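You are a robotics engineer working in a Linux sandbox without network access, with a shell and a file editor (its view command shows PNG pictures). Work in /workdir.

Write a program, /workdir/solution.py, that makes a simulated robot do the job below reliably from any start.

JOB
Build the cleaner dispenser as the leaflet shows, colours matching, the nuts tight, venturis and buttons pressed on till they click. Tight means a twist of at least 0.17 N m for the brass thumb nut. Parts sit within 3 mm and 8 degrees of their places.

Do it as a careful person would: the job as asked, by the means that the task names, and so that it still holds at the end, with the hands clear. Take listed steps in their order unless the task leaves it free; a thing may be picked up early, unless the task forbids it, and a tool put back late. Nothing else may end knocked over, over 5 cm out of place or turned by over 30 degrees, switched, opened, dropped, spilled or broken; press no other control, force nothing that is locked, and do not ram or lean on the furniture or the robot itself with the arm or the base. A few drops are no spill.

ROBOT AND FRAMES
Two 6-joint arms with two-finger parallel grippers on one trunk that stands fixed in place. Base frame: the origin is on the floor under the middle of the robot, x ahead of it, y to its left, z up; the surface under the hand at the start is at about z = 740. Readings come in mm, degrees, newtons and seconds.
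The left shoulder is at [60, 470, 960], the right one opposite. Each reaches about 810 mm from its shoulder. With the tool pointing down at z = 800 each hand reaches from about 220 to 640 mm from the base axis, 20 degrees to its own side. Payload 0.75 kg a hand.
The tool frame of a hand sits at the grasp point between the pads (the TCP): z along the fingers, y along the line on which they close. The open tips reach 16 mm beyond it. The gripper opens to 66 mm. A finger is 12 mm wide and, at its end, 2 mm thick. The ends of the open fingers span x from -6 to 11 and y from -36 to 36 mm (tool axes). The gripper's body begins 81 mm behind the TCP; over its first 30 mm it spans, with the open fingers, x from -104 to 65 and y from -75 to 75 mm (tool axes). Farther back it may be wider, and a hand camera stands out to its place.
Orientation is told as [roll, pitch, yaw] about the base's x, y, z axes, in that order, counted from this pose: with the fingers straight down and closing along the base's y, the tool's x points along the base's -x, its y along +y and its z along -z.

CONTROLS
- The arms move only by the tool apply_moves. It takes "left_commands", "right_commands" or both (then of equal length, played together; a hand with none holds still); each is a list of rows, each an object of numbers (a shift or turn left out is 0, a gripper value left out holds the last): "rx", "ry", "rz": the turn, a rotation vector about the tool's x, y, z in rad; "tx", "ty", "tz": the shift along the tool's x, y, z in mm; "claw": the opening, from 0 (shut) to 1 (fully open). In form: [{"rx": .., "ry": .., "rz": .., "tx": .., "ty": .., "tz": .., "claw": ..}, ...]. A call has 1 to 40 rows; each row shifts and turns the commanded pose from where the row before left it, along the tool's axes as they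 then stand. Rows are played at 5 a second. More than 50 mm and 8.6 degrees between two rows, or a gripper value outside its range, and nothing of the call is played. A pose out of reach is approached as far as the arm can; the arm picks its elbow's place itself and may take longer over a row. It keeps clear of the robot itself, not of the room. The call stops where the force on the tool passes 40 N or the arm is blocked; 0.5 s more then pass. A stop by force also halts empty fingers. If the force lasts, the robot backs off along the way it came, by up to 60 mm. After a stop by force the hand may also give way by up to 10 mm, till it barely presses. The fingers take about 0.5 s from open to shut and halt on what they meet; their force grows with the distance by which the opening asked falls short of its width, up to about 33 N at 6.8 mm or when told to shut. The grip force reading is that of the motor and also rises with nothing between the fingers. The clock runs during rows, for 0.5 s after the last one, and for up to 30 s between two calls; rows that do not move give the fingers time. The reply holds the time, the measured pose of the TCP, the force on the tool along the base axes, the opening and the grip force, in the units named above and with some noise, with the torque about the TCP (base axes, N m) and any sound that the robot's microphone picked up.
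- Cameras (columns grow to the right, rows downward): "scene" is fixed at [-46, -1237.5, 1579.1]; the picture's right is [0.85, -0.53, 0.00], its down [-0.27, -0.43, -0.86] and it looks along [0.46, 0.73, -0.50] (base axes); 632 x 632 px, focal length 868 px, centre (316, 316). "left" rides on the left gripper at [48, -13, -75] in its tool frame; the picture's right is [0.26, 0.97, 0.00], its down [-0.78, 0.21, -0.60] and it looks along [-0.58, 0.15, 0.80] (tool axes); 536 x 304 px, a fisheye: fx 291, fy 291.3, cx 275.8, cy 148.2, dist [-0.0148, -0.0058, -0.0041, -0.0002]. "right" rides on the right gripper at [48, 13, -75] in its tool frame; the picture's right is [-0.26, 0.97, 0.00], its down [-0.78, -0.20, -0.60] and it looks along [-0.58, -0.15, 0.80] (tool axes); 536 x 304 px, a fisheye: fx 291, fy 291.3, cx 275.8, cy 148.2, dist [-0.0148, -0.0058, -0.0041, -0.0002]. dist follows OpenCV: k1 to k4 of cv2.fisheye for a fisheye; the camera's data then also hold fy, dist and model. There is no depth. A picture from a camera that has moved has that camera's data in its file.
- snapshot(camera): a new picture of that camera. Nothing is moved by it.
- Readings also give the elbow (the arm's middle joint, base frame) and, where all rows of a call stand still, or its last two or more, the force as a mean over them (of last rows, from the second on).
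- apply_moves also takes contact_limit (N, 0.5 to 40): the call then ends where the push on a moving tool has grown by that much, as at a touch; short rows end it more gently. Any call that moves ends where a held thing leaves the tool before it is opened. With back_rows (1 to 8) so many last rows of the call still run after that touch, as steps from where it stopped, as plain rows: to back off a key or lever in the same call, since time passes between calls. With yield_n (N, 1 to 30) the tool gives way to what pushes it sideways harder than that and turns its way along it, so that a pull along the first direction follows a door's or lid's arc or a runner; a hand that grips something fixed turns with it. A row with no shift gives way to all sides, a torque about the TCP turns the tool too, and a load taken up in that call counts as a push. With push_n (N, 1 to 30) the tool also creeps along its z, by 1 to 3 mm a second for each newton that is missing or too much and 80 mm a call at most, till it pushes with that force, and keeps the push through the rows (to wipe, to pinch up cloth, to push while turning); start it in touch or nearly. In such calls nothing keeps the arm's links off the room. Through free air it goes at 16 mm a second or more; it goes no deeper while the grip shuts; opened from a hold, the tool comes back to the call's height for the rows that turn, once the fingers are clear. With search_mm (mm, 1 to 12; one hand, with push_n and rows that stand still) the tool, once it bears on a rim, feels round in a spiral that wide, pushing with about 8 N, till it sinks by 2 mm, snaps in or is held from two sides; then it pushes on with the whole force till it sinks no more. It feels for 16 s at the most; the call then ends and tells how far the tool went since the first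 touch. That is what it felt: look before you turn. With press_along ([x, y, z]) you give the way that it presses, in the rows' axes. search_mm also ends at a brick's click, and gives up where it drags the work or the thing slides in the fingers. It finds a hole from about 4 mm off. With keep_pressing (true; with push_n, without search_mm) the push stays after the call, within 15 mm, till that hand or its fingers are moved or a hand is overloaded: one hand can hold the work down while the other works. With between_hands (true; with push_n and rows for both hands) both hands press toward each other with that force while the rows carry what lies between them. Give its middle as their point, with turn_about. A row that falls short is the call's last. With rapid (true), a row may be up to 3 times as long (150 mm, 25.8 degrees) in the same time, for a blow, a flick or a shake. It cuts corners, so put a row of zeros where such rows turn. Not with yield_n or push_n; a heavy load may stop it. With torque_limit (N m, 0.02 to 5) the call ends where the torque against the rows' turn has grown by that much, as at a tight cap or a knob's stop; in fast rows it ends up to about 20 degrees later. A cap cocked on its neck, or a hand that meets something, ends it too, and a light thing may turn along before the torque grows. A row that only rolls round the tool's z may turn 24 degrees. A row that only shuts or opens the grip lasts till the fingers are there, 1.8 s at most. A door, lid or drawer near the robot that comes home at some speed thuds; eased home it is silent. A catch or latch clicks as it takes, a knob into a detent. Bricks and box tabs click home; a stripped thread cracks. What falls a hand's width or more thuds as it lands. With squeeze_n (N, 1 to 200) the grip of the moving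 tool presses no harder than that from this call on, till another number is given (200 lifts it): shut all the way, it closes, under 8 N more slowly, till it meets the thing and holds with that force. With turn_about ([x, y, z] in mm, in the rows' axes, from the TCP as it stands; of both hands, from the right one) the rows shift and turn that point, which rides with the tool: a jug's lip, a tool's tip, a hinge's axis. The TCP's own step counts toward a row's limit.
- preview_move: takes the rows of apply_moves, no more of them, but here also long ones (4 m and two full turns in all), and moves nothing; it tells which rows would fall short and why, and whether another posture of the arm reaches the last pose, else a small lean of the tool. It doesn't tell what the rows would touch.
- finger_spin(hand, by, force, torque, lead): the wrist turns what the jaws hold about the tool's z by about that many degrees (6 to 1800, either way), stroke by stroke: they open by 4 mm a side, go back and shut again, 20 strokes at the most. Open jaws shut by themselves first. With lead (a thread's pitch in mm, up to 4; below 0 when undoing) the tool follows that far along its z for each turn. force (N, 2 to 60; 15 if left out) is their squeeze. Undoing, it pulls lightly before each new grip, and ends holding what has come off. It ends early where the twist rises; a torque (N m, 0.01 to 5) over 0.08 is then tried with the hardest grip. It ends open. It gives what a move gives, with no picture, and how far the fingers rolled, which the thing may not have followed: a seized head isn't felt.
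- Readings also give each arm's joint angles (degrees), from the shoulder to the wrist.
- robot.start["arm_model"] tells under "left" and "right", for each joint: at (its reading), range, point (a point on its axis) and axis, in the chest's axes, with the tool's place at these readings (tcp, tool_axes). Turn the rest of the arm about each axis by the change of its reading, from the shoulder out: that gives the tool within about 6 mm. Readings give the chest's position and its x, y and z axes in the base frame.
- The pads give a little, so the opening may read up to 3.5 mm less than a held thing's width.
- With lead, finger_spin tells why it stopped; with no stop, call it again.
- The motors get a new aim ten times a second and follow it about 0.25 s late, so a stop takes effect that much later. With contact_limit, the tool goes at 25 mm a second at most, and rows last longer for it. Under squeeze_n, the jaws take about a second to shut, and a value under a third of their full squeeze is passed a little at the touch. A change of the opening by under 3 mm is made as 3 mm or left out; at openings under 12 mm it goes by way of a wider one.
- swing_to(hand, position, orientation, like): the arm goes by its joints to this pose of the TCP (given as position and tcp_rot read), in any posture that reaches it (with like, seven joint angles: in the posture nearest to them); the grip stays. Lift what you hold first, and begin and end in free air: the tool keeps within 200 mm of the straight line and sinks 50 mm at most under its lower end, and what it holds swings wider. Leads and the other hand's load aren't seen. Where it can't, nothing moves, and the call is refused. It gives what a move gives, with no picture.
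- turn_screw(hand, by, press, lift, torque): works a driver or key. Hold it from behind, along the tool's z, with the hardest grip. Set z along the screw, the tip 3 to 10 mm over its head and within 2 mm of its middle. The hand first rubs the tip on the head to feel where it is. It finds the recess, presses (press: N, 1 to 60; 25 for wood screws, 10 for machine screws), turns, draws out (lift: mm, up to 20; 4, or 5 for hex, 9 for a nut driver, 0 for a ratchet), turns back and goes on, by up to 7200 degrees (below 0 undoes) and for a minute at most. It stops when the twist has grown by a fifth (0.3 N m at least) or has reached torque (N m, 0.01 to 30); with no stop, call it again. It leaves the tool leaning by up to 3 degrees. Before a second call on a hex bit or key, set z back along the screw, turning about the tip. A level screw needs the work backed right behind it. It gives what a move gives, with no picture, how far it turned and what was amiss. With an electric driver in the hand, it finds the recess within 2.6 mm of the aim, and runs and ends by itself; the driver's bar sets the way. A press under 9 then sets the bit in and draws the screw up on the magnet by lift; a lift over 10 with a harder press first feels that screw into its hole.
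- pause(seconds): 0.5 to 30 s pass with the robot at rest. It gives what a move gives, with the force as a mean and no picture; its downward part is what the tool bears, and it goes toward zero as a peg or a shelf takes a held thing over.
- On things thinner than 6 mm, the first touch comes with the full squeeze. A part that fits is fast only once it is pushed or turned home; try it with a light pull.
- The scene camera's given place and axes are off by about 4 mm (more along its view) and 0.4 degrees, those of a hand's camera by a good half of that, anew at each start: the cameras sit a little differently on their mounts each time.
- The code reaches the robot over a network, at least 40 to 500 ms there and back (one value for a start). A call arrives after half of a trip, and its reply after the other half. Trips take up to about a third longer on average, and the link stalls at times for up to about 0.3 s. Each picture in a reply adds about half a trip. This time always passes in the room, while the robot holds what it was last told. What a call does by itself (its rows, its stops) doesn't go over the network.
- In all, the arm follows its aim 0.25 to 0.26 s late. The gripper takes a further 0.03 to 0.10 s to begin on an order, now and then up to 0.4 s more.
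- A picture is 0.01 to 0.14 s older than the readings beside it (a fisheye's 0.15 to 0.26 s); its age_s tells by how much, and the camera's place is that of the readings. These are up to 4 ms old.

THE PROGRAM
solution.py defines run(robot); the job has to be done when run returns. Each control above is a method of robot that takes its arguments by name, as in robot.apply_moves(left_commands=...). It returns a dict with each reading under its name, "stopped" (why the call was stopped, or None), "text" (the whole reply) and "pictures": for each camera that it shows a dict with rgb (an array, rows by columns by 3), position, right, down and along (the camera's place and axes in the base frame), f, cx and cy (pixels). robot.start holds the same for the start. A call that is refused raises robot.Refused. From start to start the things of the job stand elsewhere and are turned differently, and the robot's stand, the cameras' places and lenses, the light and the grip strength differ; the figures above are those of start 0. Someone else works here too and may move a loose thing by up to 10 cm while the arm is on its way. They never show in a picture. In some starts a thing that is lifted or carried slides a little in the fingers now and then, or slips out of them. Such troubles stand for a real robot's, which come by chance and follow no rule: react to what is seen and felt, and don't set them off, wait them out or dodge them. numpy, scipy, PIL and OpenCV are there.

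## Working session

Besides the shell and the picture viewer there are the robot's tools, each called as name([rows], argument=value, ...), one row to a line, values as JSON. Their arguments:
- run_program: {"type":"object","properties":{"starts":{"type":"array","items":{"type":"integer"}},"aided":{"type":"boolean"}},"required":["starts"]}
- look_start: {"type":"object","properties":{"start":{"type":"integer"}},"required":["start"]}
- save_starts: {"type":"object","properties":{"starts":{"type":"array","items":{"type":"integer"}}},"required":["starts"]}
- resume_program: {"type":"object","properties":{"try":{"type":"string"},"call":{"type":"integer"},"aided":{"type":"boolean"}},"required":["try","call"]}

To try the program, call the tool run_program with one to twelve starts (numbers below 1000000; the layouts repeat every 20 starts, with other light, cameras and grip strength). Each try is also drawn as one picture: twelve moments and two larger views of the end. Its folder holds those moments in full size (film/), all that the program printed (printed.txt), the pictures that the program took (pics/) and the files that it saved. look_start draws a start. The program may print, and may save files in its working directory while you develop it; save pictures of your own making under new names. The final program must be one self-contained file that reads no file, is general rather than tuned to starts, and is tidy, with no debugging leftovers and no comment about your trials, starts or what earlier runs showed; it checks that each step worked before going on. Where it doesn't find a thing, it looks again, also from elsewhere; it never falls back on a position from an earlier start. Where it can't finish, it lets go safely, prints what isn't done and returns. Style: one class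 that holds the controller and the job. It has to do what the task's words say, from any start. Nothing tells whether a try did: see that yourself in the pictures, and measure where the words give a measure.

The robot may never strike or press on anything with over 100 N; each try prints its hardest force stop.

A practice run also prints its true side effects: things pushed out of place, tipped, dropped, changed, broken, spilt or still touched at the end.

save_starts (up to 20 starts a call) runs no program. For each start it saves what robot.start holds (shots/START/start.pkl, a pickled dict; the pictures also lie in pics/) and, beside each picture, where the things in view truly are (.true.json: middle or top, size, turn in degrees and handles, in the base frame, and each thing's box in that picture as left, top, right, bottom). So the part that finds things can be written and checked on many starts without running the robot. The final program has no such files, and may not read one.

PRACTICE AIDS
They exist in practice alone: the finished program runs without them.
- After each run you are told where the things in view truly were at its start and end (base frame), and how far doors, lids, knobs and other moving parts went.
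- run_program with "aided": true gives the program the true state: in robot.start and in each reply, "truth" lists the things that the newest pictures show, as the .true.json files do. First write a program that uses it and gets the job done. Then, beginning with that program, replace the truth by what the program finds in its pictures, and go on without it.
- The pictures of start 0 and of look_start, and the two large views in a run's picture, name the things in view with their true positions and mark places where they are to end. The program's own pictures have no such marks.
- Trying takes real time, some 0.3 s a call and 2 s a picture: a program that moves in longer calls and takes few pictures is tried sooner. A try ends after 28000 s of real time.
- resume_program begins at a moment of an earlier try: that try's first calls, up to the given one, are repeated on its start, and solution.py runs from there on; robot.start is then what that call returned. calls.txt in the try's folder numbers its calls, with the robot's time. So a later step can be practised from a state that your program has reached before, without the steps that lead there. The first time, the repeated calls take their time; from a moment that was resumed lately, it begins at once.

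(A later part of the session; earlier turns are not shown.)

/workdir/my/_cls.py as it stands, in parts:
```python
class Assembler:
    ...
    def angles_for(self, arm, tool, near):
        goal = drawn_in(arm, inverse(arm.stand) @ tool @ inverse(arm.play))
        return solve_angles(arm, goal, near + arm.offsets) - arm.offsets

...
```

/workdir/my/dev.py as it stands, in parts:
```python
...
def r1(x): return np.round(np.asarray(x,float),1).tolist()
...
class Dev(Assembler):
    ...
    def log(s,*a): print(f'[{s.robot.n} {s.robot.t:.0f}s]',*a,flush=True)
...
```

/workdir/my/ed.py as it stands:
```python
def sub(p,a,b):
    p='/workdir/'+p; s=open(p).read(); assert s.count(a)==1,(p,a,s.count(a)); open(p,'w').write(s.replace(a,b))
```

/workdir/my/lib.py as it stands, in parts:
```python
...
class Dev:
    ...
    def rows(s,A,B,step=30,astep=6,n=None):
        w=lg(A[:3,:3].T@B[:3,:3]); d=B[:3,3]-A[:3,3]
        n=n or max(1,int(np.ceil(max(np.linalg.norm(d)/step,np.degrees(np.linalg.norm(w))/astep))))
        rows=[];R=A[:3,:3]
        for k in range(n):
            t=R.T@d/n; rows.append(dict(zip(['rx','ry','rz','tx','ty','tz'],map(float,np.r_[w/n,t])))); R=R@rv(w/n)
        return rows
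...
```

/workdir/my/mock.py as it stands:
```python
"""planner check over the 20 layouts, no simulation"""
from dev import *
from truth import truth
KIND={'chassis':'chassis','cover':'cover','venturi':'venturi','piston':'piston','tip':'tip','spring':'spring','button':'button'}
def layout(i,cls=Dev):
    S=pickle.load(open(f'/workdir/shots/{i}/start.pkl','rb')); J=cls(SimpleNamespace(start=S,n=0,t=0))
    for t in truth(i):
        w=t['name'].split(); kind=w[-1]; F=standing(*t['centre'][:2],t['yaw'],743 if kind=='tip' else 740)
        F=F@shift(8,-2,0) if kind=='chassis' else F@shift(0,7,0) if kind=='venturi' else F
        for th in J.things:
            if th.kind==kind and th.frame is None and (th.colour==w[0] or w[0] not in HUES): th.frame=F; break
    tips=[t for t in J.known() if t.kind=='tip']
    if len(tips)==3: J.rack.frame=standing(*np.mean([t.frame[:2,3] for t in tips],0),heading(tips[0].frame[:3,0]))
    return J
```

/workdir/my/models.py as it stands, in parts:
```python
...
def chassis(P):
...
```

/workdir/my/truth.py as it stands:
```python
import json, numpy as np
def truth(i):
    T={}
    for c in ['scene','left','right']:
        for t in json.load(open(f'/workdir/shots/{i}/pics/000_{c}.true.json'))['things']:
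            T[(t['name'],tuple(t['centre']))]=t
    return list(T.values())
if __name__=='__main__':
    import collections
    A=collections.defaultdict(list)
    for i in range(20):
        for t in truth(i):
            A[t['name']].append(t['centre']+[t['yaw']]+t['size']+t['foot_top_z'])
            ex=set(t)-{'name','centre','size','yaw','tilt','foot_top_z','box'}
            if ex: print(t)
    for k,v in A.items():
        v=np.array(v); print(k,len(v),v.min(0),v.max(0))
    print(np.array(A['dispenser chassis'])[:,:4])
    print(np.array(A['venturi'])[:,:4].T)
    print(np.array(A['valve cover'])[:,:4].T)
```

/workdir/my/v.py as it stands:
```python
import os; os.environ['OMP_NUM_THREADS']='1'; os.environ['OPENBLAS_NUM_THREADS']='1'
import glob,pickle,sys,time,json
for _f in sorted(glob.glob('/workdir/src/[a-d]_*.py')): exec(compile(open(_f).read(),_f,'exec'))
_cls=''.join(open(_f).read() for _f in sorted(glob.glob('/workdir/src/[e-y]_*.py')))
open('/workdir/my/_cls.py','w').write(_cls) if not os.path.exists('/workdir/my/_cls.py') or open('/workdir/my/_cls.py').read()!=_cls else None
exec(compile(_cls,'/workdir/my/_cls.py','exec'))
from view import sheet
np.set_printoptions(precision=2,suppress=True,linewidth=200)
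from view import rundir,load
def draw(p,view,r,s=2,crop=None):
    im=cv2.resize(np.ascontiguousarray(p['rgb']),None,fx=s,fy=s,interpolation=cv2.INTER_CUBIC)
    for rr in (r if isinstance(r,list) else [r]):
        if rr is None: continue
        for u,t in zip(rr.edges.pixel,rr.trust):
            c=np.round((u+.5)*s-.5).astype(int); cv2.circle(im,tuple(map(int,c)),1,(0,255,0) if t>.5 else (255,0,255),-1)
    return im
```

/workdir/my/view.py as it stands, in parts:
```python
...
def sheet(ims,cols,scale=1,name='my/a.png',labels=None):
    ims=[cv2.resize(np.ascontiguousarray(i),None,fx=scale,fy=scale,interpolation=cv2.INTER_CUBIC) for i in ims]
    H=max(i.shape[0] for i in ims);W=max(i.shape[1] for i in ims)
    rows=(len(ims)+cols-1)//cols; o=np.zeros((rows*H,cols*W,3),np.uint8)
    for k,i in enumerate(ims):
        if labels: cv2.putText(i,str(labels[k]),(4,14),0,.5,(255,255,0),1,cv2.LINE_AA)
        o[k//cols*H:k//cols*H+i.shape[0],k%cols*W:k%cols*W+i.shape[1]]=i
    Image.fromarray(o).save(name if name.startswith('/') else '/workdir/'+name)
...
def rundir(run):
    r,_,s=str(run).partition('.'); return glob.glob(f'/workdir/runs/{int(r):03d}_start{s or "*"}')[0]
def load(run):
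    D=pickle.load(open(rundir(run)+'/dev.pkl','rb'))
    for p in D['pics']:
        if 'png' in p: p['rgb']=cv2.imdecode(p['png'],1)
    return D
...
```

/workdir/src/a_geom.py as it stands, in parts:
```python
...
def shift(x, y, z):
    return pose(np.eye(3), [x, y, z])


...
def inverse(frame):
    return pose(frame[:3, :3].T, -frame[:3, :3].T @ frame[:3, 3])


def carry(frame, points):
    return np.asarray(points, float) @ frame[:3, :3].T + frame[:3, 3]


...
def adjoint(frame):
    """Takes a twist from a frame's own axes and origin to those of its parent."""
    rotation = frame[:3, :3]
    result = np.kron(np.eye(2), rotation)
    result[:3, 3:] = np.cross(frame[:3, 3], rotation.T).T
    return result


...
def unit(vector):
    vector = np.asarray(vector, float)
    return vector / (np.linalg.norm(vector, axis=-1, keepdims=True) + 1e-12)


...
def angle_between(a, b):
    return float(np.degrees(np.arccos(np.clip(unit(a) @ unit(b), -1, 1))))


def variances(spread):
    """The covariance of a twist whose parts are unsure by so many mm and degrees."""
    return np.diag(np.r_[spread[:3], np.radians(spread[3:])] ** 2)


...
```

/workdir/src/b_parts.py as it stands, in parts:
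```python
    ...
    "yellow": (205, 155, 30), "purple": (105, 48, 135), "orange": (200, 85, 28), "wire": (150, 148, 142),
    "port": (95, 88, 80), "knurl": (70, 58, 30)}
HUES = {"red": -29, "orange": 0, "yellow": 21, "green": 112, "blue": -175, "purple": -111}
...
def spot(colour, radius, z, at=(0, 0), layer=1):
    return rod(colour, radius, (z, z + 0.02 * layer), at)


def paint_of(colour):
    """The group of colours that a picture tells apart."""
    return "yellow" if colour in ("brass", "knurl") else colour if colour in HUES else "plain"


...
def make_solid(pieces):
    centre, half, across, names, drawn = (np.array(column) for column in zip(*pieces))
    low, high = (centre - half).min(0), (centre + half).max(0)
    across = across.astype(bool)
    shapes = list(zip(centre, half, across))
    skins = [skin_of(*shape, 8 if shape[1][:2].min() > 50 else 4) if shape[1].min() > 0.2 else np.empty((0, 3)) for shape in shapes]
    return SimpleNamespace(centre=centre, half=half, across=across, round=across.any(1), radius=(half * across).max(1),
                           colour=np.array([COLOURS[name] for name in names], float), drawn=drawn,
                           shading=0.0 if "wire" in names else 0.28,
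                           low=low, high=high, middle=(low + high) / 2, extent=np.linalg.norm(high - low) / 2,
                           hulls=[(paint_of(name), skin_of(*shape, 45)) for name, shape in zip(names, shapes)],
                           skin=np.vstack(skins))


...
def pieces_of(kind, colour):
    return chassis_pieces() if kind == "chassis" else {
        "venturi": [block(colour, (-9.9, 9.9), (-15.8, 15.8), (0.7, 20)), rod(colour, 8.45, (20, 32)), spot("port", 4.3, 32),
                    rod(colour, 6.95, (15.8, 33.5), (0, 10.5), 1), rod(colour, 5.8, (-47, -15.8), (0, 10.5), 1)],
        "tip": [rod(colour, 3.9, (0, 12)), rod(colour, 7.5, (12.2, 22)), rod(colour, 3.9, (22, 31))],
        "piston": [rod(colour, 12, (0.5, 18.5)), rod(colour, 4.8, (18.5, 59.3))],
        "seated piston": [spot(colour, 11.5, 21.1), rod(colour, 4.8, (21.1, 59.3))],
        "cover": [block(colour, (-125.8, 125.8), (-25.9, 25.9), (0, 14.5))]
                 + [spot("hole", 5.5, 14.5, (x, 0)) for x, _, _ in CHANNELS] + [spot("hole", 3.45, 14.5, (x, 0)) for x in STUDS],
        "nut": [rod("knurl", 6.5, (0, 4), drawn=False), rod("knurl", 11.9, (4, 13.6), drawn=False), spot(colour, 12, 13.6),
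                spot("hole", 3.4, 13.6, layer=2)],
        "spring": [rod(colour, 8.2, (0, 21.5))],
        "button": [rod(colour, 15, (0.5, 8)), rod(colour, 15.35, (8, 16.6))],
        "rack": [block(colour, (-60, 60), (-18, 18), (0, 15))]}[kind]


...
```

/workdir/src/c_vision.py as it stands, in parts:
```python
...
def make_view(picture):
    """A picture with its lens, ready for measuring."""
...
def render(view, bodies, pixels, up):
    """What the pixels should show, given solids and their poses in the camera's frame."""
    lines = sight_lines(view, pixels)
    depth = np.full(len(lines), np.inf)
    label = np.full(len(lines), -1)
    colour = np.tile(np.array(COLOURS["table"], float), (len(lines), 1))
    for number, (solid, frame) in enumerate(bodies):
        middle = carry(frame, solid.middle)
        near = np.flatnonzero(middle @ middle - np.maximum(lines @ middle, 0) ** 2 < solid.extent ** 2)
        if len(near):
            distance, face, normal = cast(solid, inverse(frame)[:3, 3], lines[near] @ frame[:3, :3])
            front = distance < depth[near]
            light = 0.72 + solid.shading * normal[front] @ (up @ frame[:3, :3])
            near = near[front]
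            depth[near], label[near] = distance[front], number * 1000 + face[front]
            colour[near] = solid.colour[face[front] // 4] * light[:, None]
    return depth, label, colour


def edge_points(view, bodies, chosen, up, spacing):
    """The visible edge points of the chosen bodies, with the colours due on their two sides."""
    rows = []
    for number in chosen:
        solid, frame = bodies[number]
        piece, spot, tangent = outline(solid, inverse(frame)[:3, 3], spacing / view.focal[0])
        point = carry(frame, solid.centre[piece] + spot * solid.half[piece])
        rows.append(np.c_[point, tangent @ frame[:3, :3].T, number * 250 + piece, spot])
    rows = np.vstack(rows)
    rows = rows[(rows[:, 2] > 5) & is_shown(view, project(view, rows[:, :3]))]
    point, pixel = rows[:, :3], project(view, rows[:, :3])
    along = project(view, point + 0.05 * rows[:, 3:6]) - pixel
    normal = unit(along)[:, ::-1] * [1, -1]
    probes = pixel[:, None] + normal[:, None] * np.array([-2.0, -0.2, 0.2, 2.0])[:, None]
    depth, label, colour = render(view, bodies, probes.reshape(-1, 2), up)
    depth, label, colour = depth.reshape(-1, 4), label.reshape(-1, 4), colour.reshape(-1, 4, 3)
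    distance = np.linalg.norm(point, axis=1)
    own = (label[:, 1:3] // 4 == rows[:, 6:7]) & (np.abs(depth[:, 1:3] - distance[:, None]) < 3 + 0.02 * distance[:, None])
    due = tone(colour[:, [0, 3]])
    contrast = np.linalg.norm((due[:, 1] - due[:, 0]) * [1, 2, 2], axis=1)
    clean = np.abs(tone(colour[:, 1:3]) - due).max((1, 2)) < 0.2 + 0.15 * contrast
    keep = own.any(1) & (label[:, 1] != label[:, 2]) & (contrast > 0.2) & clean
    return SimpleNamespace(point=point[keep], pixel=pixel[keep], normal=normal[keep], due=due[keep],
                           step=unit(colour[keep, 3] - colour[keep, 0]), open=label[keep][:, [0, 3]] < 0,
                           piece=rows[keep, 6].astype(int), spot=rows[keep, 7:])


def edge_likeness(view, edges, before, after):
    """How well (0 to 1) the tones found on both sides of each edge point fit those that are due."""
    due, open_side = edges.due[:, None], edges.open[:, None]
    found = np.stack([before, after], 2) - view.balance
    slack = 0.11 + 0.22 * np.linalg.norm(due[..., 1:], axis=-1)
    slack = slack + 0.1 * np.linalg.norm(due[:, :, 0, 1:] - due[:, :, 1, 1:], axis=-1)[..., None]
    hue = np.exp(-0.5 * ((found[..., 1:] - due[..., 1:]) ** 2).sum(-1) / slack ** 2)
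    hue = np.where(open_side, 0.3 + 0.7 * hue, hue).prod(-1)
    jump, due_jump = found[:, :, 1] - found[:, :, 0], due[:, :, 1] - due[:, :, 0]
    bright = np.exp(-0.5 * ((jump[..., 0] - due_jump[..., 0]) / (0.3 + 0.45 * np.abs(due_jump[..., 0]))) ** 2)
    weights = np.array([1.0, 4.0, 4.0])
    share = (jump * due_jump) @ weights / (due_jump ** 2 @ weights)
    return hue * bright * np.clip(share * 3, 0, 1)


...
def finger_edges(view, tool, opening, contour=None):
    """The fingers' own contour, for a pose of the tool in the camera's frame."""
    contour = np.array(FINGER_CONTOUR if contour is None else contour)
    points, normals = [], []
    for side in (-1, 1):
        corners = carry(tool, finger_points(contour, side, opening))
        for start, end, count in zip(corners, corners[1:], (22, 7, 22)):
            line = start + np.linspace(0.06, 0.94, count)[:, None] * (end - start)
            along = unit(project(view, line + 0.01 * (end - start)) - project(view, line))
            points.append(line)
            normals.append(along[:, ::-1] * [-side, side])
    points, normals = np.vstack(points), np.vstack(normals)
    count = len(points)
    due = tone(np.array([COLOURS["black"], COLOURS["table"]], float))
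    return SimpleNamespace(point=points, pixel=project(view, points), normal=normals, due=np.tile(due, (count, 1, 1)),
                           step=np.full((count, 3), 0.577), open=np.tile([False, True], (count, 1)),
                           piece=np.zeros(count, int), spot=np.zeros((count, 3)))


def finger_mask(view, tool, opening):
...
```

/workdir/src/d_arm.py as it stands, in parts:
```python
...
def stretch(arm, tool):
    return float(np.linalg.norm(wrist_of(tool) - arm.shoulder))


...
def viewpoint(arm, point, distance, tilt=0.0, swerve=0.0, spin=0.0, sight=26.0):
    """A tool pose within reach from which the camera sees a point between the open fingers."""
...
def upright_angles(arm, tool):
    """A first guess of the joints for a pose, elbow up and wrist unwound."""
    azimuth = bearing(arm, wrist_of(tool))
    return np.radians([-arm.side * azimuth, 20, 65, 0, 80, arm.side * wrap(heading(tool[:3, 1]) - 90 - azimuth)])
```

```bash
cd /workdir; grep -n -B12 -A4 "setback: out of reach" runs/043_start11/log.txt | cut -c1-260; grep -n -B5 -A22 "setback: stopped in row 26" runs/043_start11/log.txt | cut -c1-200; grep -n -B10 -A5 "setback: swing_to" runs/043_start8/log.txt | cut -c1-220
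```

```text
207-[309 550s]     settle miss [0.1, 0.2, 0.2]
208-[310 551s]   held 23.4 pt [3.8, 0.0, 12.2]
209-[310 551s] set_down [485.0, -360.0, 740.0, 0.0, 0.0]
210-[312 555s]   see 56 nut brass (0.42, 22, 0.3) d(tool) [-0.2, -0.0, 0.2]
211-[315 559s]     settle miss [-1.1, 2.2, 0.6]
212-[318 564s]   see 57 nut brass (0.68, 33, 0.2) d(tool) [0.6, -0.0, -0.2]
213-[318 564s]   lies [483.3, -357.9, 740.0, 0.1, 0.0]
214-[321 571s]     settle miss [2.4, -0.7, 1.0]
215-[322 571s]   see 58 cover black (0.57, 100, 8.9) d(tool) [-4.5, 0.3, 1.9]
216-[325 575s]     settle miss [-0.3, -0.1, 0.6]
217-[329 584s]   see 59 cover black (0.79, 208, 2.9) d(tool) [4.9, -1.9, -0.0]
218-[331 594s] apply_moves | None | left hand out of reach, approached as far as the arm can: row 27 (row 27: joint 2 at its end (1 is at the shoulder); short by 6.0 mm and 0.0 degrees)
219:setback: out of reach
220-[331 594s] RECOVER [('left', 66.0, None), ('right', 66.0, None)] pic 60
221-[336 607s]   see 60 cover black (0.62, 131, 0.0) d(tool) [6.6, -3.5, -0.0]
222-[338 618s] apply_moves | stopped in row 26 (left hand): the force on the tool passed its limit at 40 N (the readings are from after the stop); the commanded pose is now the measured one | left hand out of reach, approached as far as the arm can: row 25 (ro
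223-setback: stopped in row 26 (left hand): the force on the tool passed its limit at 40 N (the readings are from after the stop); the commanded pose is now the measured one
218-[331 594s] apply_moves | None | left hand out of reach, approached as far as the arm can: row 27 (row 27: joint 2 at its end (1 is at the shoulder); short by 6.0 mm and 0.0 degrees)
219-setback: out of reach
220-[331 594s] RECOVER [('left', 66.0, None), ('right', 66.0, None)] pic 60
221-[336 607s]   see 60 cover black (0.62, 131, 0.0) d(tool) [6.6, -3.5, -0.0]
222-[338 618s] apply_moves | stopped in row 26 (left hand): the force on the tool passed its limit at 40 N (the readings are from after the stop); the commanded pose is now the measured one | left han
223:setback: stopped in row 26 (left hand): the force on the tool passed its limit at 40 N (the readings are from after the stop); the commanded pose is now the measured one
224-[338 618s] RECOVER [('left', 66.0, None), ('right', 66.0, None)] pic 61
225-[343 630s]   see 61 cover black (0.77, 174, 2.9) d(tool) [5.2, -0.4, -0.0]
226-[345 642s] apply_moves | stopped in row 29 (left hand): the force on the tool passed its limit at 40 N (the readings are from after the stop); the commanded pose is now the measured one | stopped 
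227-setback: stopped in row 29 (left hand): the force on the tool passed its limit at 40 N (the readings are from after the stop); the commanded pose is now the measured one
228-[345 642s] RECOVER [('left', 66.0, None), ('right', 66.0, None)] pic 62
229-[349 653s]   see 62 cover black (0.77, 188, 0.1) d(tool) [5.9, 2.9, -0.2]
230-[351 664s] apply_moves | stopped in row 29 (left hand): the force on the tool passed its limit at 40 N (the readings are from after the stop); the commanded pose is now the measured one | stopped 
231-setback: stopped in row 29 (left hand): the force on the tool passed its limit at 40 N (the readings are from after the stop); the commanded pose is now the measured one
232-[351 664s] RECOVER [('left', 66.0, None), ('right', 66.0, None)] pic 63
233-[355 675s]   see 63 cover black (0.76, 193, 0.0) d(tool) [6.0, 2.0, -0.0]
234-[357 686s] apply_moves | stopped in row 29 (left hand): the force on the tool passed its limit at 40 N (the readings are from after the stop); the commanded pose is now the measured one | stopped 
235-setback: stopped in row 29 (left hand): the force on the tool passed its limit at 40 N (the readings are from after the stop); the commanded pose is now the measured one
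236-[357 686s] RECOVER [('left', 66.0, None), ('right', 66.0, None)] pic 64
237-[361 697s]   see 64 cover black (0.77, 194, 0.0) d(tool) [5.9, 6.1, -0.1]
238-[363 708s] apply_moves | stopped in row 29 (left hand): the force on the tool passed its limit at 40 N (the readings are from after the stop); the commanded pose is now the measured one | stopped 
239-setback: stopped in row 29 (left hand): the force on the tool passed its limit at 40 N (the readings are from after the stop); the commanded pose is now the measured one
240-[363 708s] RECOVER [('left', 66.0, None), ('right', 66.0, None)] pic 65
241-[367 719s]   see 65 cover black (0.62, 161, 0.0) d(tool) [5.9, 0.3, 0.2]
242-[369 730s] apply_moves | stopped in row 29 (left hand): the force on the tool passed its limit at 40 N (the readings are from after the stop); the commanded pose is now the measured one | stopped 
243-setback: stopped in row 29 (left hand): the force on the tool passed its limit at 40 N (the readings are from after the stop); the commanded pose is now the measured one
244-[369 730s] RECOVER [('left', 66.0, None), ('right', 66.0, None)] pic 66
245-[373 741s]   see 66 cover black (0.55, 138, 0.1) d(tool) [6.1, 1.7, -0.1]
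171-[265 471s]     settle miss [-0.9, 0.1, 0.4] rel [-0.9, 1.8, 18.9, 0.9, -2.4, 0.1]
172-[267 473s]     settle miss [-0.2, 0.2, 0.5] rel [-0.9, 2.5, 10.0, 0.5, -1.4, 0.0]
173-[269 475s]     settle miss [0.2, -0.8, 5.4] rel [0.1, 2.8, 3.9, -0.2, -0.0, 0.0]
174-[271 477s]     settle miss [0.3, 0.8, 5.4] rel [0.4, 3.0, 3.9, -0.1, 0.2, 0.2]
175-[273 479s]     settle miss [-0.0, -2.2, 5.6] rel [-0.5, 2.5, 4.1, -0.0, -0.4, 0.2]
176-[275 481s]     settle miss [-2.7, -1.1, 5.4] rel [0.2, 2.9, 3.9, -0.1, -0.0, -0.1]
177-[277 483s]     settle miss [3.1, -0.5, 5.4] rel [0.1, 2.8, 3.9, 0.1, -0.5, 0.4]
178-[279 485s]     settle miss [0.3, -0.9, 5.4] rel [0.2, 2.9, 3.9, -0.1, -0.0, 0.2]
179-[281 487s]     press [0.0, 0.1, -0.4] [2.5, -8.0, 14.6]
180-[283 489s]     press [-0.2, 0.7, -0.6] [3.3, -9.6, 20.7]
181:setback: swing_to was refused: it found no way there; nothing moved
182-[284 489s] RECOVER [('left', 18.7, 'venturi'), ('right', 65.9, None)] pic 51
183-[289 496s]     settle miss [0.5, 0.0, -0.1] rel [-0.7, 3.2, 24.4, 0.6, -3.2, -0.1]
184-[290 496s]   see 51 venturi white (0.74, 99, 0.0) d(tool) [-0.5, -0.0, 2.1]
185-[290 496s]   see 51 chassis steel (0.71, 271, 0.3) d(tool) [0.2, 0.0, 0.1]
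186-[293 500s]     settle miss [-0.0, 0.2, -0.1] rel [-1.1, 2.7, 18.4, 1.0, -1.9, -0.2]
```

```bash
cd /workdir/my; cat rep.py; python3 - <<'E'
from mock import *
J=layout(9)
print(np.degrees(J.left.limits).T)
arm=J.left
for d,t,sw,sp in CALIBRATION_VIEWS:
    g=viewpoint(arm,carry(J.chassis.frame,20*UP),d,t,sw*arm.side,sp)
    print(g[:3,3],round(angle_between(g[:3,2],-UP)),stretch(arm,g),np.degrees(J.angles_for(arm,g,upright_angles(arm,g))))
D=load('43.11')['pics']
for i in (56,57,58,59,60,61):
    print(i,D[i]['cam'],r1(D[i]['C'][:3,3]),len(D[i]['things']),[(k,c,r1(F[:2,3])) for k,c,F in D[i]['things']] if i in(57,59,60) else '')
E
tail -30 ../runs/043_start11/calls.txt | cut -c1-200 | head -12; python3 view.py 43.19 "[21,22,23,25]" 2 1.5
```

```text
"""replay a saved picture: restore J from a checkpoint and the picture's record"""
from dev import *
def restore(run,ck,k,D=None,held=None):
    D=D or load(run); p=D['pics'][k]
    J=begin(SimpleNamespace(start=D['start'],Refused=Exception),(run,ck)); J.pics=[]
    arm=J.left if p['cam']=='left' else J.right
    arm.angles=p['angles']; arm.opening=p['opening']; arm.mount=p['mount']; arm.balance=p['balance']
    J.call=lambda c,**kw:{'pictures':{arm.hand:p}}; J._p=p
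    return J,arm,p
[[-175. -104.    2. -175. -105. -175.]
 [ 175.   70.  178.  175.  126.  175.]]
[476.05   0.1  920.56] 18 587.3057134142479 [48.48 49.85 39.54  0.   73.15 -0.04]
[443.27 -74.24 842.14] 35 586.2988243213522 [ 62.28  59.89  40.32 -30.23  58.89  59.82]
[549.03  -1.72 842.04] 33 581.5017139242512 [ 40.44  57.71  43.71  16.04  49.36 -65.39]
[472.28 -93.91 818.05] 43 585.9650618743078 [ 60.5   63.71  40.6  -34.93  45.17 100.25]
[473.05 -88.29 798.23] 48 600.0 [ 63.5   73.52  26.99 -45.76  57.41  72.93]
56 right [438.6, -358.0, 856.5] 20 
57 right [438.3, -357.4, 879.0] 20 [('chassis', 'steel', [289.6, -8.4]), ('rack', 'black', [676.5, -299.1]), ('cover', 'black', [664.7, -360.7]), ('venturi', 'white', [285.5, -76.8]), ('venturi', 'white', [515.9, 204.3]), ('venturi', 'white', [520.1, 266.6]), ('piston', 'red', [332.0, 62.6]), ('piston', 'blue', [336.5, -5.2]), ('piston', 'green', [341.1, -73.1]), ('tip', 'yellow', [661.2, 249.6]), ('tip', 'purple', [677.0, 328.3]), ('tip', 'orange', [666.9, 287.8]), ('nut', 'brass', [483.9, -357.8]), ('nut', 'brass', [560.2, -193.8]), ('spring', 'wire', [362.1, -281.3]), ('spring', 'wire', [418.8, -335.1]), ('spring', 'wire', [360.9, -180.1]), ('button', 'red', [551.1, -380.2]), ('button', 'blue', [505.4, -248.4]), ('button', 'green', [546.8, -322.1])]
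58 right [629.4, -347.7, 840.0] 20 
59 right [528.7, -362.8, 942.5] 19 [('chassis', 'steel', [289.6, -8.3]), ('rack', 'black', [676.5, -299.1]), ('venturi', 'white', [285.5, -76.7]), ('venturi', 'white', [515.9, 204.4]), ('venturi', 'white', [520.1, 266.6]), ('piston', 'red', [332.0, 62.7]), ('piston', 'blue', [336.6, -5.2]), ('piston', 'green', [341.1, -73.0]), ('tip', 'yellow', [661.2, 249.6]), ('tip', 'purple', [677.0, 328.3]), ('tip', 'orange', [666.9, 287.8]), ('nut', 'brass', [483.1, -358.0]), ('nut', 'brass', [560.2, -193.8]), ('spring', 'wire', [362.2, -281.3]), ('spring', 'wire', [418.8, -335.1]), ('spring', 'wire', [360.9, -180.1]), ('button', 'red', [551.1, -380.2]), ('button', 'blue', [505.4, -248.4]), ('button', 'green', [546.8, -322.1])]
60 right [525.6, -408.4, 942.1] 18 [('chassis', 'steel', [289.7, -8.3]), ('venturi', 'white', [285.6, -76.7]), ('venturi', 'white', [515.9, 204.5]), ('venturi', 'white', [520.1, 266.8]), ('piston', 'red', [332.1, 62.7]), ('piston', 'blue', [336.6, -5.1]), ('piston', 'green', [341.2, -73.0]), ('tip', 'yellow', [661.2, 249.8]), ('tip', 'purple', [676.9, 328.4]), ('tip', 'orange', [666.8, 287.9]), ('nut', 'brass', [483.3, -357.9]), ('nut', 'brass', [560.3, -193.7]), ('spring', 'wire', [362.3, -281.2]), ('spring', 'wire', [419.0, -335.0]), ('spring', 'wire', [361.1, -180.0]), ('button', 'red', [551.3, -380.0]), ('button', 'blue', [505.6, -248.3]), ('button', 'green', [547.0, -321.9])]
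61 right [529.7, -393.3, 941.1] 18 
364 709.3 s pause
365 715.6 s apply_moves
366 719.1 s apply_moves
367 719.3 s snapshot
368 723.9 s apply_moves
369 730.5 s apply_moves
370 731.6 s pause
371 738.0 s apply_moves
372 741.4 s apply_moves
373 741.6 s snapshot
374 746.2 s apply_moves
375 752.7 s apply_moves
```

View /workdir/my/a.png

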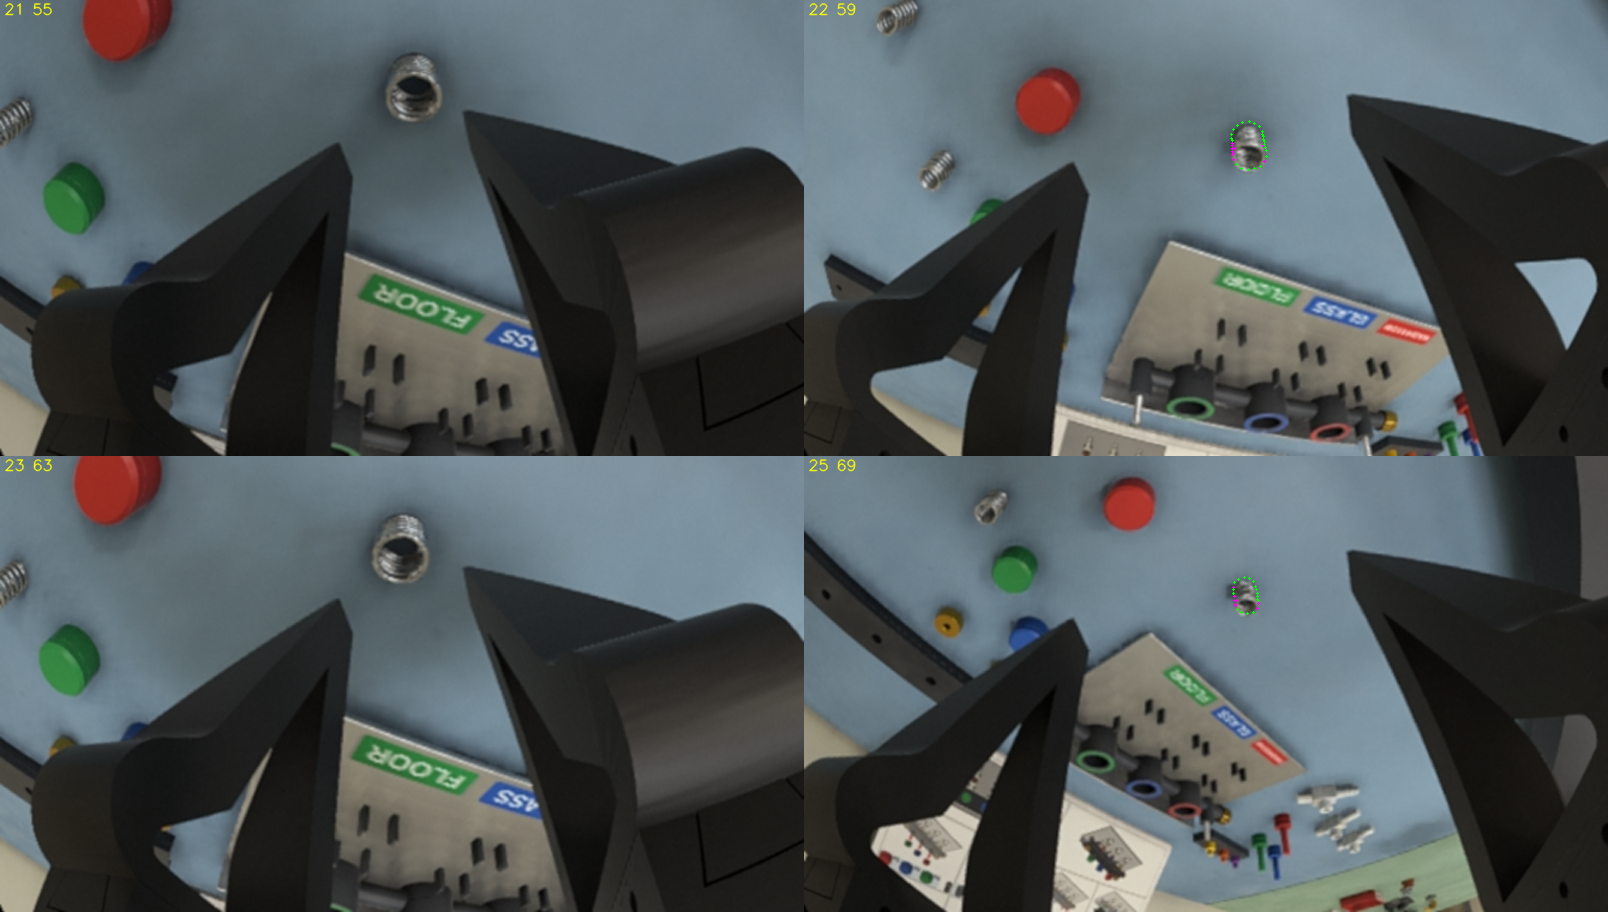

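```bash
cd /workdir/my; cat > t51.py <<'E'
import re,glob,numpy as np
for d in sorted(glob.glob('/workdir/runs/04[123]_*')):
    f=glob.glob(d+'/log.txt') or glob.glob(d+'/printed.txt'); held=None; out=[]; n=0
    for l in open(f[0]):
        m=re.search(r'pick \w+ (\w+)',l)
        if m: kind=m[1]
        if ' held ' in l and 'pt' in l: held=kind; n+=1
        if 'leaving' in l or 'lies' in l or 'STEP' in l and 0: held=None
        if 'left the tool' in l and held: out.append(('LEFT',held,l.split()[0]))
        m=re.search(r'\[(\d+) .*see (\d+) (\w+) \w+ (None|\(.*\)) d\(tool\) (\[.*\])',l)
        if m and held==m[3]:
            v=eval(m[5])
            if m[4]=='None' or np.linalg.norm(v)>2: out.append((m[1],m[2],held,m[4][:5],v))
    print(d[-11:],n,*out,sep=' ')
E
python3 t51.py | cut -c1-420; grep -h "left the" ../runs/043_start0/log.txt | head -3 | cut -c1-300
```

```text
/041_start0 16 ('976', '130', 'spring', '(0.72', [0.5, 0.2, -2.8]) ('1171', '138', 'spring', '(0.7,', [2.4, 0.4, -4.7])
/041_start1 19 ('774', '108', 'spring', '(0.64', [1.6, 0.6, -3.9]) ('846', '111', 'spring', '(0.63', [0.9, -0.3, -2.0])
/042_start2 22 ('459', '66', 'nut', 'None', [0.0, 0.0, 0.0])
/042_start3 8
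/042_start5 21 ('385', '63', 'nut', 'None', [0.0, 0.0, 0.0])
/042_start6 16 ('394', '65', 'nut', 'None', [0.0, 0.0, 0.0]) ('618', '87', 'nut', '(0.53', [-3.7, 0.3, -0.8]) ('637', '88', 'nut', 'None', [0.0, 0.0, 0.0]) ('685', '92', 'nut', 'None', [0.0, 0.0, 0.0]) ('692', '93', 'nut', 'None', [0.0, 0.0, 0.0]) ('699', '94', 'nut', 'None', [0.0, 0.0, 0.0])
/042_start7 22
/042_start8 5 ('433', '82', 'venturi', '(0.59', [2.9, -1.2, -5.1]) ('525', '87', 'venturi', '(0.63', [1.5, -0.2, -2.5]) ('600', '90', 'venturi', '(0.63', [1.9, 0.4, -2.2]) ('710', '95', 'venturi', '(0.65', [-1.1, -0.0, 2.6]) ('756', '97', 'venturi', '(0.58', [-2.1, -0.1, 3.8]) ('888', '103', 'venturi', '(0.65', [2.9, -0.8, -4.7]) ('1003', '108', 'venturi', '(0.56', [3.1, -0.5, -4.8]) ('1047', '110', 'venturi', '(0.5,
/043_start0 8
/043_start1 10
043_start11 6
043_start12 7
043_start13 9 ('368', '62', 'nut', 'None', [0.0, 0.0, 0.0])
043_start15 9 ('161', '39', 'venturi', '(0.6,', [1.0, -0.3, 2.5])
043_start17 7
043_start18 6
043_start19 0
/043_start4 8
/043_start8 9 ('290', '51', 'venturi', '(0.74', [-0.5, -0.0, 2.1])
/043_start9 0
[104 212s] apply_moves | stopped in row 4 (right hand): the held thing left the tool; the commanded pose is now the measured one | stopped in row 4 (right hand): the held thing left the tool; the commanded pose is now the measured one
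[116 232s] apply_moves | stopped in row 4 (right hand): the held thing left the tool; the commanded pose is now the measured one | stopped in row 4 (right hand): the held thing left the tool; the commanded pose is now the measured one
[128 253s] apply_moves | stopped in row 5 (right hand): the held thing left the tool; the commanded pose is now the measured one | stopped in row 5 (right hand): the held thing left the tool; the commanded pose is now the measured one
```

```bash
cd /workdir/my; ls -la ../runs/04[23]_*/dev.pkl | awk '{print $5,$9}'; python3 - <<'E'
from view import *
ims=[];lab=[]
for run,ks in (('43.13',[61,62]),('43.11',[55,56]),('42.2',[66]),('42.5',[63]),('42.6',[65,87])):
    try: D=load(run)['pics']
    except Exception as e: print(run,e); continue
    for k in ks:
        im=cv2.resize(np.ascontiguousarray(D[k]['rgb'][20:180,190:370]),None,fx=2.2,fy=2.2,interpolation=cv2.INTER_CUBIC)
        for px,tr in D[k]['fits']:
            for u,t in zip(px,tr): cv2.circle(im,tuple(map(int,np.round((u-[190,20]+.5)*2.2-.5))),1,(0,255,0) if t>.5 else (255,0,255),-1)
        ims.append(im); lab.append(f'{run} {k}')
sheet(ims,4,1,labels=lab)
E
```

```text
26755377 ../runs/042_start2/dev.pkl
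32289116 ../runs/042_start3/dev.pkl
28519490 ../runs/042_start5/dev.pkl
33226969 ../runs/042_start7/dev.pkl
30737607 ../runs/042_start8/dev.pkl
28861596 ../runs/043_start0/dev.pkl
22490607 ../runs/043_start1/dev.pkl
18124976 ../runs/043_start11/dev.pkl
17274609 ../runs/043_start12/dev.pkl
20919054 ../runs/043_start13/dev.pkl
20512109 ../runs/043_start15/dev.pkl
17837610 ../runs/043_start17/dev.pkl
20061003 ../runs/043_start18/dev.pkl
10112512 ../runs/043_start19/dev.pkl
20626368 ../runs/043_start4/dev.pkl
22019689 ../runs/043_start8/dev.pkl
12858466 ../runs/043_start9/dev.pkl
42.6 [Errno 2] No such file or directory: '/workdir/runs/042_start6/dev.pkl'
```

View /workdir/my/a.png

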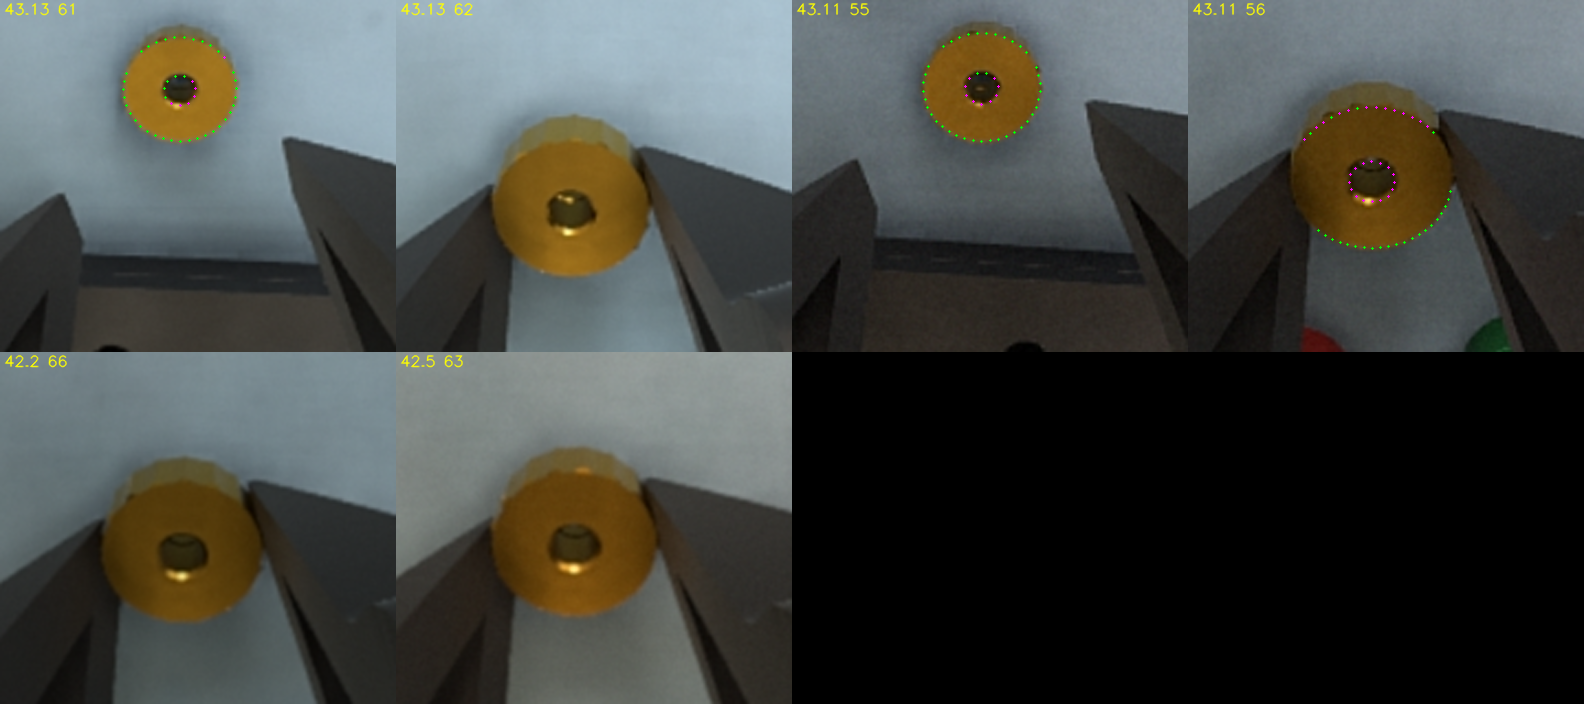

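```bash
cd /workdir/my; cat > bench.py <<'E'
"""offline benchmark of single fits on saved pictures"""
from dev import *
import re,os
def collect(kinds,runs):
    out=[]
    for run in runs:
        try: D=load(run)['pics']
        except Exception: continue
        d=rundir(run); f=d+'/log.txt' if os.path.exists(d+'/log.txt') else d+'/printed.txt'
        seen={}
        for l in open(f):
            m=re.search(r'see (\d+) (\w+) (\w+) (None|\([\d.]+)',l)
            if m and m[2] in kinds: seen.setdefault((int(m[1]),m[2]),m[4].strip('('))
        for (k,kind),q in seen.items():
            p=D[k]; C=p['C']
            c=[(np.linalg.norm(F[:3,3]-carry(C@inverse(p['mount']),[0,0,25])),i) for i,(kk,_,F) in enumerate(p['things']) if kk==kind]
            if c and min(c)[0]<70: out.append((run,k,kind,q,min(c)[1],{x:p[x] for x in p if x not in('rgb','fits')}))
    return out
def score(case,spread=[1.5,1.5,.5,.5,.5,.1]):
    run,k,kind,q,i,p=case; p=dict(p,rgb=cv2.imdecode(p['png'],1)); v=make_view(p); v.hidden=finger_mask(v,inverse(p['mount']),p['opening']); v.balance=p['balance']
    B=inverse(p['C']); cover=[F for kk,_,F in p['things'] if kk=='cover']
    bodies=[(make_solid(pieces_of('seated piston' if kk=='piston' and F[2,3]>755 else kk,c)),B@F) for kk,c,F in p['things'] if np.linalg.norm(F[:3,3]-p['C'][:3,3])<330]
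    j=sum(np.linalg.norm(F[:3,3]-p['C'][:3,3])<330 for _,_,F in p['things'][:i]); F=p['things'][i][2]
    lever=adjoint(B@shift(*carry(F,bodies[j][0].middle)))
    r=fit(v,bodies,[j],p['C'][2,:3],lever@variances(spread)@lever.T)
    held=np.linalg.norm(F[:3,3]-carry(p['C']@inverse(p['mount']),[3,0,20]))<16
    return r,('held' if held else 'free')+('-hi' if abs(F[1,3])<150 and F[0,3]<370 and F[2,3]>775 else ''),lever,p
if __name__=='__main__':
    runs=[f'42.{s}' for s in (2,3,5,7,8)]+[f'43.{s}' for s in (0,1,4,8,11,12,13,15,17,18,19)]
    C=collect(('nut','spring'),runs); pickle.dump(C,open('cases.pkl','wb')); print(len(C))
E
python3 bench.py; cat > t52.py <<'E'
from bench import *
import collections
C=pickle.load(open('cases.pkl','rb'))
def report(kind):
    G=collections.defaultdict(list)
    for c in C:
        if c[2]==kind:
            r,g,lever,_=score(c); G[g].append(r.quality if r else 0)
    for g,q in sorted(G.items()): print('  ',g,len(q),np.percentile(q,[0,10,50,90]))
if __name__=='__main__':
    report('nut'); report('spring')
E
time python3 t52.py
```

```text
193
   free 74 [0.59 0.64 0.67 0.7 ]
   free-hi 27 [0.62 0.64 0.68 0.72]
   held 23 [0.37 0.37 0.41 0.49]
   held-hi 4 [0.46 0.47 0.49 0.5 ]
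   free 42 [0.34 0.37 0.43 0.56]
   free-hi 6 [0.61 0.65 0.71 0.73]
   held 10 [0.58 0.6  0.63 0.7 ]
   held-hi 7 [0.43 0.49 0.64 0.69]
real	0m9.623s
user	0m8.952s
sys	0m0.653s
```

```bash
cd /workdir/my; cat ed.py; python3 - <<'E'
from ed import sub
sub('/workdir/src/b_parts.py','''"port": (95, 88, 80), "knurl": (70, 58, 30)}''','''"port": (95, 88, 80), "knurl": (70, 58, 30), "bore": (62, 48, 20)}''')
sub('/workdir/src/b_parts.py','''spot("hole", 3.4, 13.6, layer=2)],''','''spot("bore", 3.5, 13.6, layer=2)],''')
sub('/workdir/src/b_parts.py','''shading=0.0 if "wire" in names else 0.28,''','''glints="wire" in names,''')
sub('/workdir/src/b_parts.py','''("brass", "knurl")''','''("brass", "knurl", "bore")''')
sub('/workdir/src/c_vision.py','''0.72 + solid.shading * normal''','''0.72 + 0.28 * (not solid.glints) * normal''')
sub('/workdir/src/c_vision.py','''    return SimpleNamespace(point=point[keep], pixel=pixel[keep], normal=normal[keep], due=due[keep],
                           step=unit(colour[keep, 3] - colour[keep, 0]), open=label[keep][:, [0, 3]] < 0,
                           piece=rows[keep, 6].astype(int), spot=rows[keep, 7:])''',
'''    is_open, step = label[:, [0, 3]] < 0, colour[:, 3] - colour[:, 0]
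    by_hue = is_open.any(1) & bodies[chosen[0]][0].glints
    step[by_hue] -= step[by_hue].mean(1, keepdims=True)
    return SimpleNamespace(point=point[keep], pixel=pixel[keep], normal=normal[keep], due=due[keep],
                           step=unit(step[keep]), open=is_open[keep], by_hue=by_hue[keep])''')
sub('/workdir/src/c_vision.py','''    bright = np.exp(-0.5 * ((jump[..., 0] - due_jump''','''    jump[edges.by_hue, :, 0] = due_jump[edges.by_hue, :, 0] = 0
    bright = np.exp(-0.5 * ((jump[..., 0] - due_jump''')
sub('/workdir/src/c_vision.py','''open=np.tile([False, True], (count, 1)),
                           piece=np.zeros(count, int), spot=np.zeros((count, 3)))''','''open=np.tile([False, True], (count, 1)), by_hue=np.zeros(count, bool))''')
sub('/workdir/src/c_vision.py','''number * 250 + piece, spot])''','''number * 250 + piece])''')
E
python3 t52.py; cat > t53.py <<'E'
from bench import *
C=pickle.load(open('cases.pkl','rb')); kind,grp,n=sys.argv[1],sys.argv[2],int(sys.argv[3]); R=[]
for c in C:
    if c[2]==kind:
        r,g,lever,p=score(c)
        if g==grp and r: R.append((r.quality,c[0],c[1],r,p,np.linalg.solve(lever,r.twist)))
R.sort(key=lambda x:x[0]); ims=[];lab=[]
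for q,run,k,r,p,tw in [R[i] for i in np.linspace(0,len(R)-1,n).astype(int)]:
    m=r.edges.pixel.mean(0).astype(int); o=np.clip(m-50,0,[436,204]); s=3.4
    im=cv2.resize(np.ascontiguousarray(p['rgb'][o[1]:o[1]+100,o[0]:o[0]+100]),None,fx=s,fy=s,interpolation=cv2.INTER_CUBIC)
    for u,t in zip(r.edges.pixel,r.trust): cv2.circle(im,tuple(map(int,np.round((u-o+.5)*s-.5))),1,(0,255,0) if t>.5 else (255,0,255),-1)
    ims.append(im); lab.append(f'{run} {k} q{q:.2f} {r1(tw[:3])}')
sheet(ims,4,1,labels=lab)
E
python3 t53.py spring free 8
```

```text
def sub(p,a,b):
    p='/workdir/'+p; s=open(p).read(); assert s.count(a)==1,(p,a,s.count(a)); open(p,'w').write(s.replace(a,b))
   free 74 [0.59 0.64 0.67 0.7 ]
   free-hi 27 [0.62 0.64 0.68 0.72]
   held 23 [0.37 0.37 0.41 0.49]
   held-hi 4 [0.46 0.47 0.49 0.5 ]
   free 42 [0.34 0.37 0.43 0.56]
   free-hi 6 [0.61 0.65 0.71 0.73]
   held 10 [0.58 0.6  0.63 0.7 ]
   held-hi 7 [0.43 0.49 0.64 0.69]Traceback (most recent call last):
  File "<stdin>", line 2, in <module>
  File "/workdir/my/ed.py", line 2, in sub
    p='/workdir/'+p; s=open(p).read(); assert s.count(a)==1,(p,a,s.count(a)); open(p,'w').write(s.replace(a,b))
                       ~~~~^^^
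FileNotFoundError: [Errno 2] No such file or directory: '/workdir//workdir/src/b_parts.py'
```

View /workdir/my/a.png

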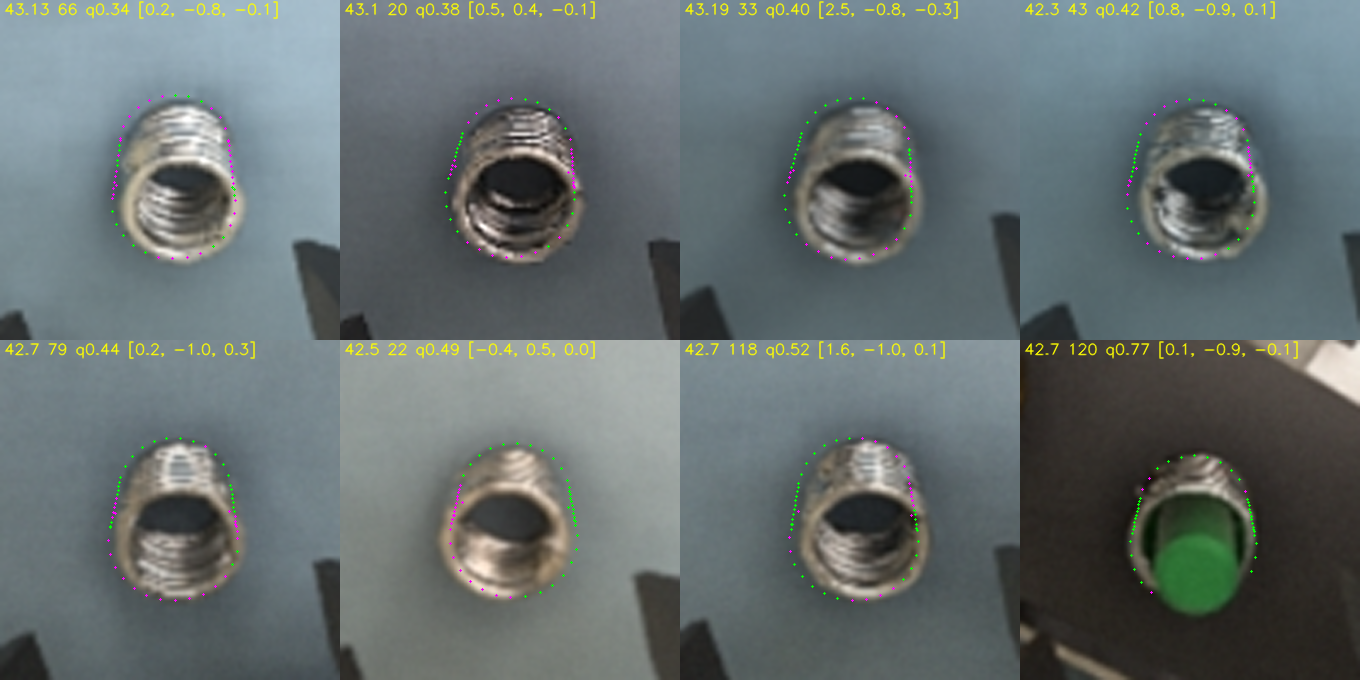

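```bash
cd /workdir/my; python3 - <<'E'
from ed import sub
sub('src/b_parts.py','''"port": (95, 88, 80), "knurl": (70, 58, 30)}''','''"port": (95, 88, 80), "knurl": (70, 58, 30), "bore": (62, 48, 20)}''')
sub('src/b_parts.py','''spot("hole", 3.4, 13.6, layer=2)],''','''spot("bore", 3.5, 13.6, layer=2)],''')
sub('src/b_parts.py','''shading=0.0 if "wire" in names else 0.28,''','''glints="wire" in names,''')
sub('src/b_parts.py','''("brass", "knurl")''','''("brass", "knurl", "bore")''')
sub('src/c_vision.py','''0.72 + solid.shading * normal''','''0.72 + 0.28 * (not solid.glints) * normal''')
sub('src/c_vision.py','''    return SimpleNamespace(point=point[keep], pixel=pixel[keep], normal=normal[keep], due=due[keep],
                           step=unit(colour[keep, 3] - colour[keep, 0]), open=label[keep][:, [0, 3]] < 0,
                           piece=rows[keep, 6].astype(int), spot=rows[keep, 7:])''',
'''    is_open, step = label[:, [0, 3]] < 0, colour[:, 3] - colour[:, 0]
    by_hue = is_open.any(1) & bodies[chosen[0]][0].glints
    step[by_hue] -= step[by_hue].mean(1, keepdims=True)
    return SimpleNamespace(point=point[keep], pixel=pixel[keep], normal=normal[keep], due=due[keep],
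                           step=unit(step[keep]), open=is_open[keep], by_hue=by_hue[keep])''')
sub('src/c_vision.py','''    bright = np.exp(-0.5 * ((jump[..., 0] - due_jump''','''    jump[edges.by_hue, :, 0] = due_jump[edges.by_hue, :, 0] = 0
    bright = np.exp(-0.5 * ((jump[..., 0] - due_jump''')
sub('src/c_vision.py','''open=np.tile([False, True], (count, 1)),
                           piece=np.zeros(count, int), spot=np.zeros((count, 3)))''','''open=np.tile([False, True], (count, 1)), by_hue=np.zeros(count, bool))''')
sub('src/c_vision.py','''number * 250 + piece, spot])''','''number * 250 + piece])''')
E
python3 t52.py; python3 t53.py spring free 8
```

```text
   free 74 [0.69 0.72 0.8  0.82]
   free-hi 27 [0.7  0.73 0.76 0.81]
   held 23 [0.55 0.56 0.61 0.67]
   held-hi 4 [0.68 0.69 0.69 0.7 ]
   free 42 [0.56 0.67 0.75 0.82]
   free-hi 6 [0.61 0.65 0.71 0.73]
   held 10 [0.64 0.78 0.84 0.87]
   held-hi 7 [0.76 0.76 0.77 0.79]
```

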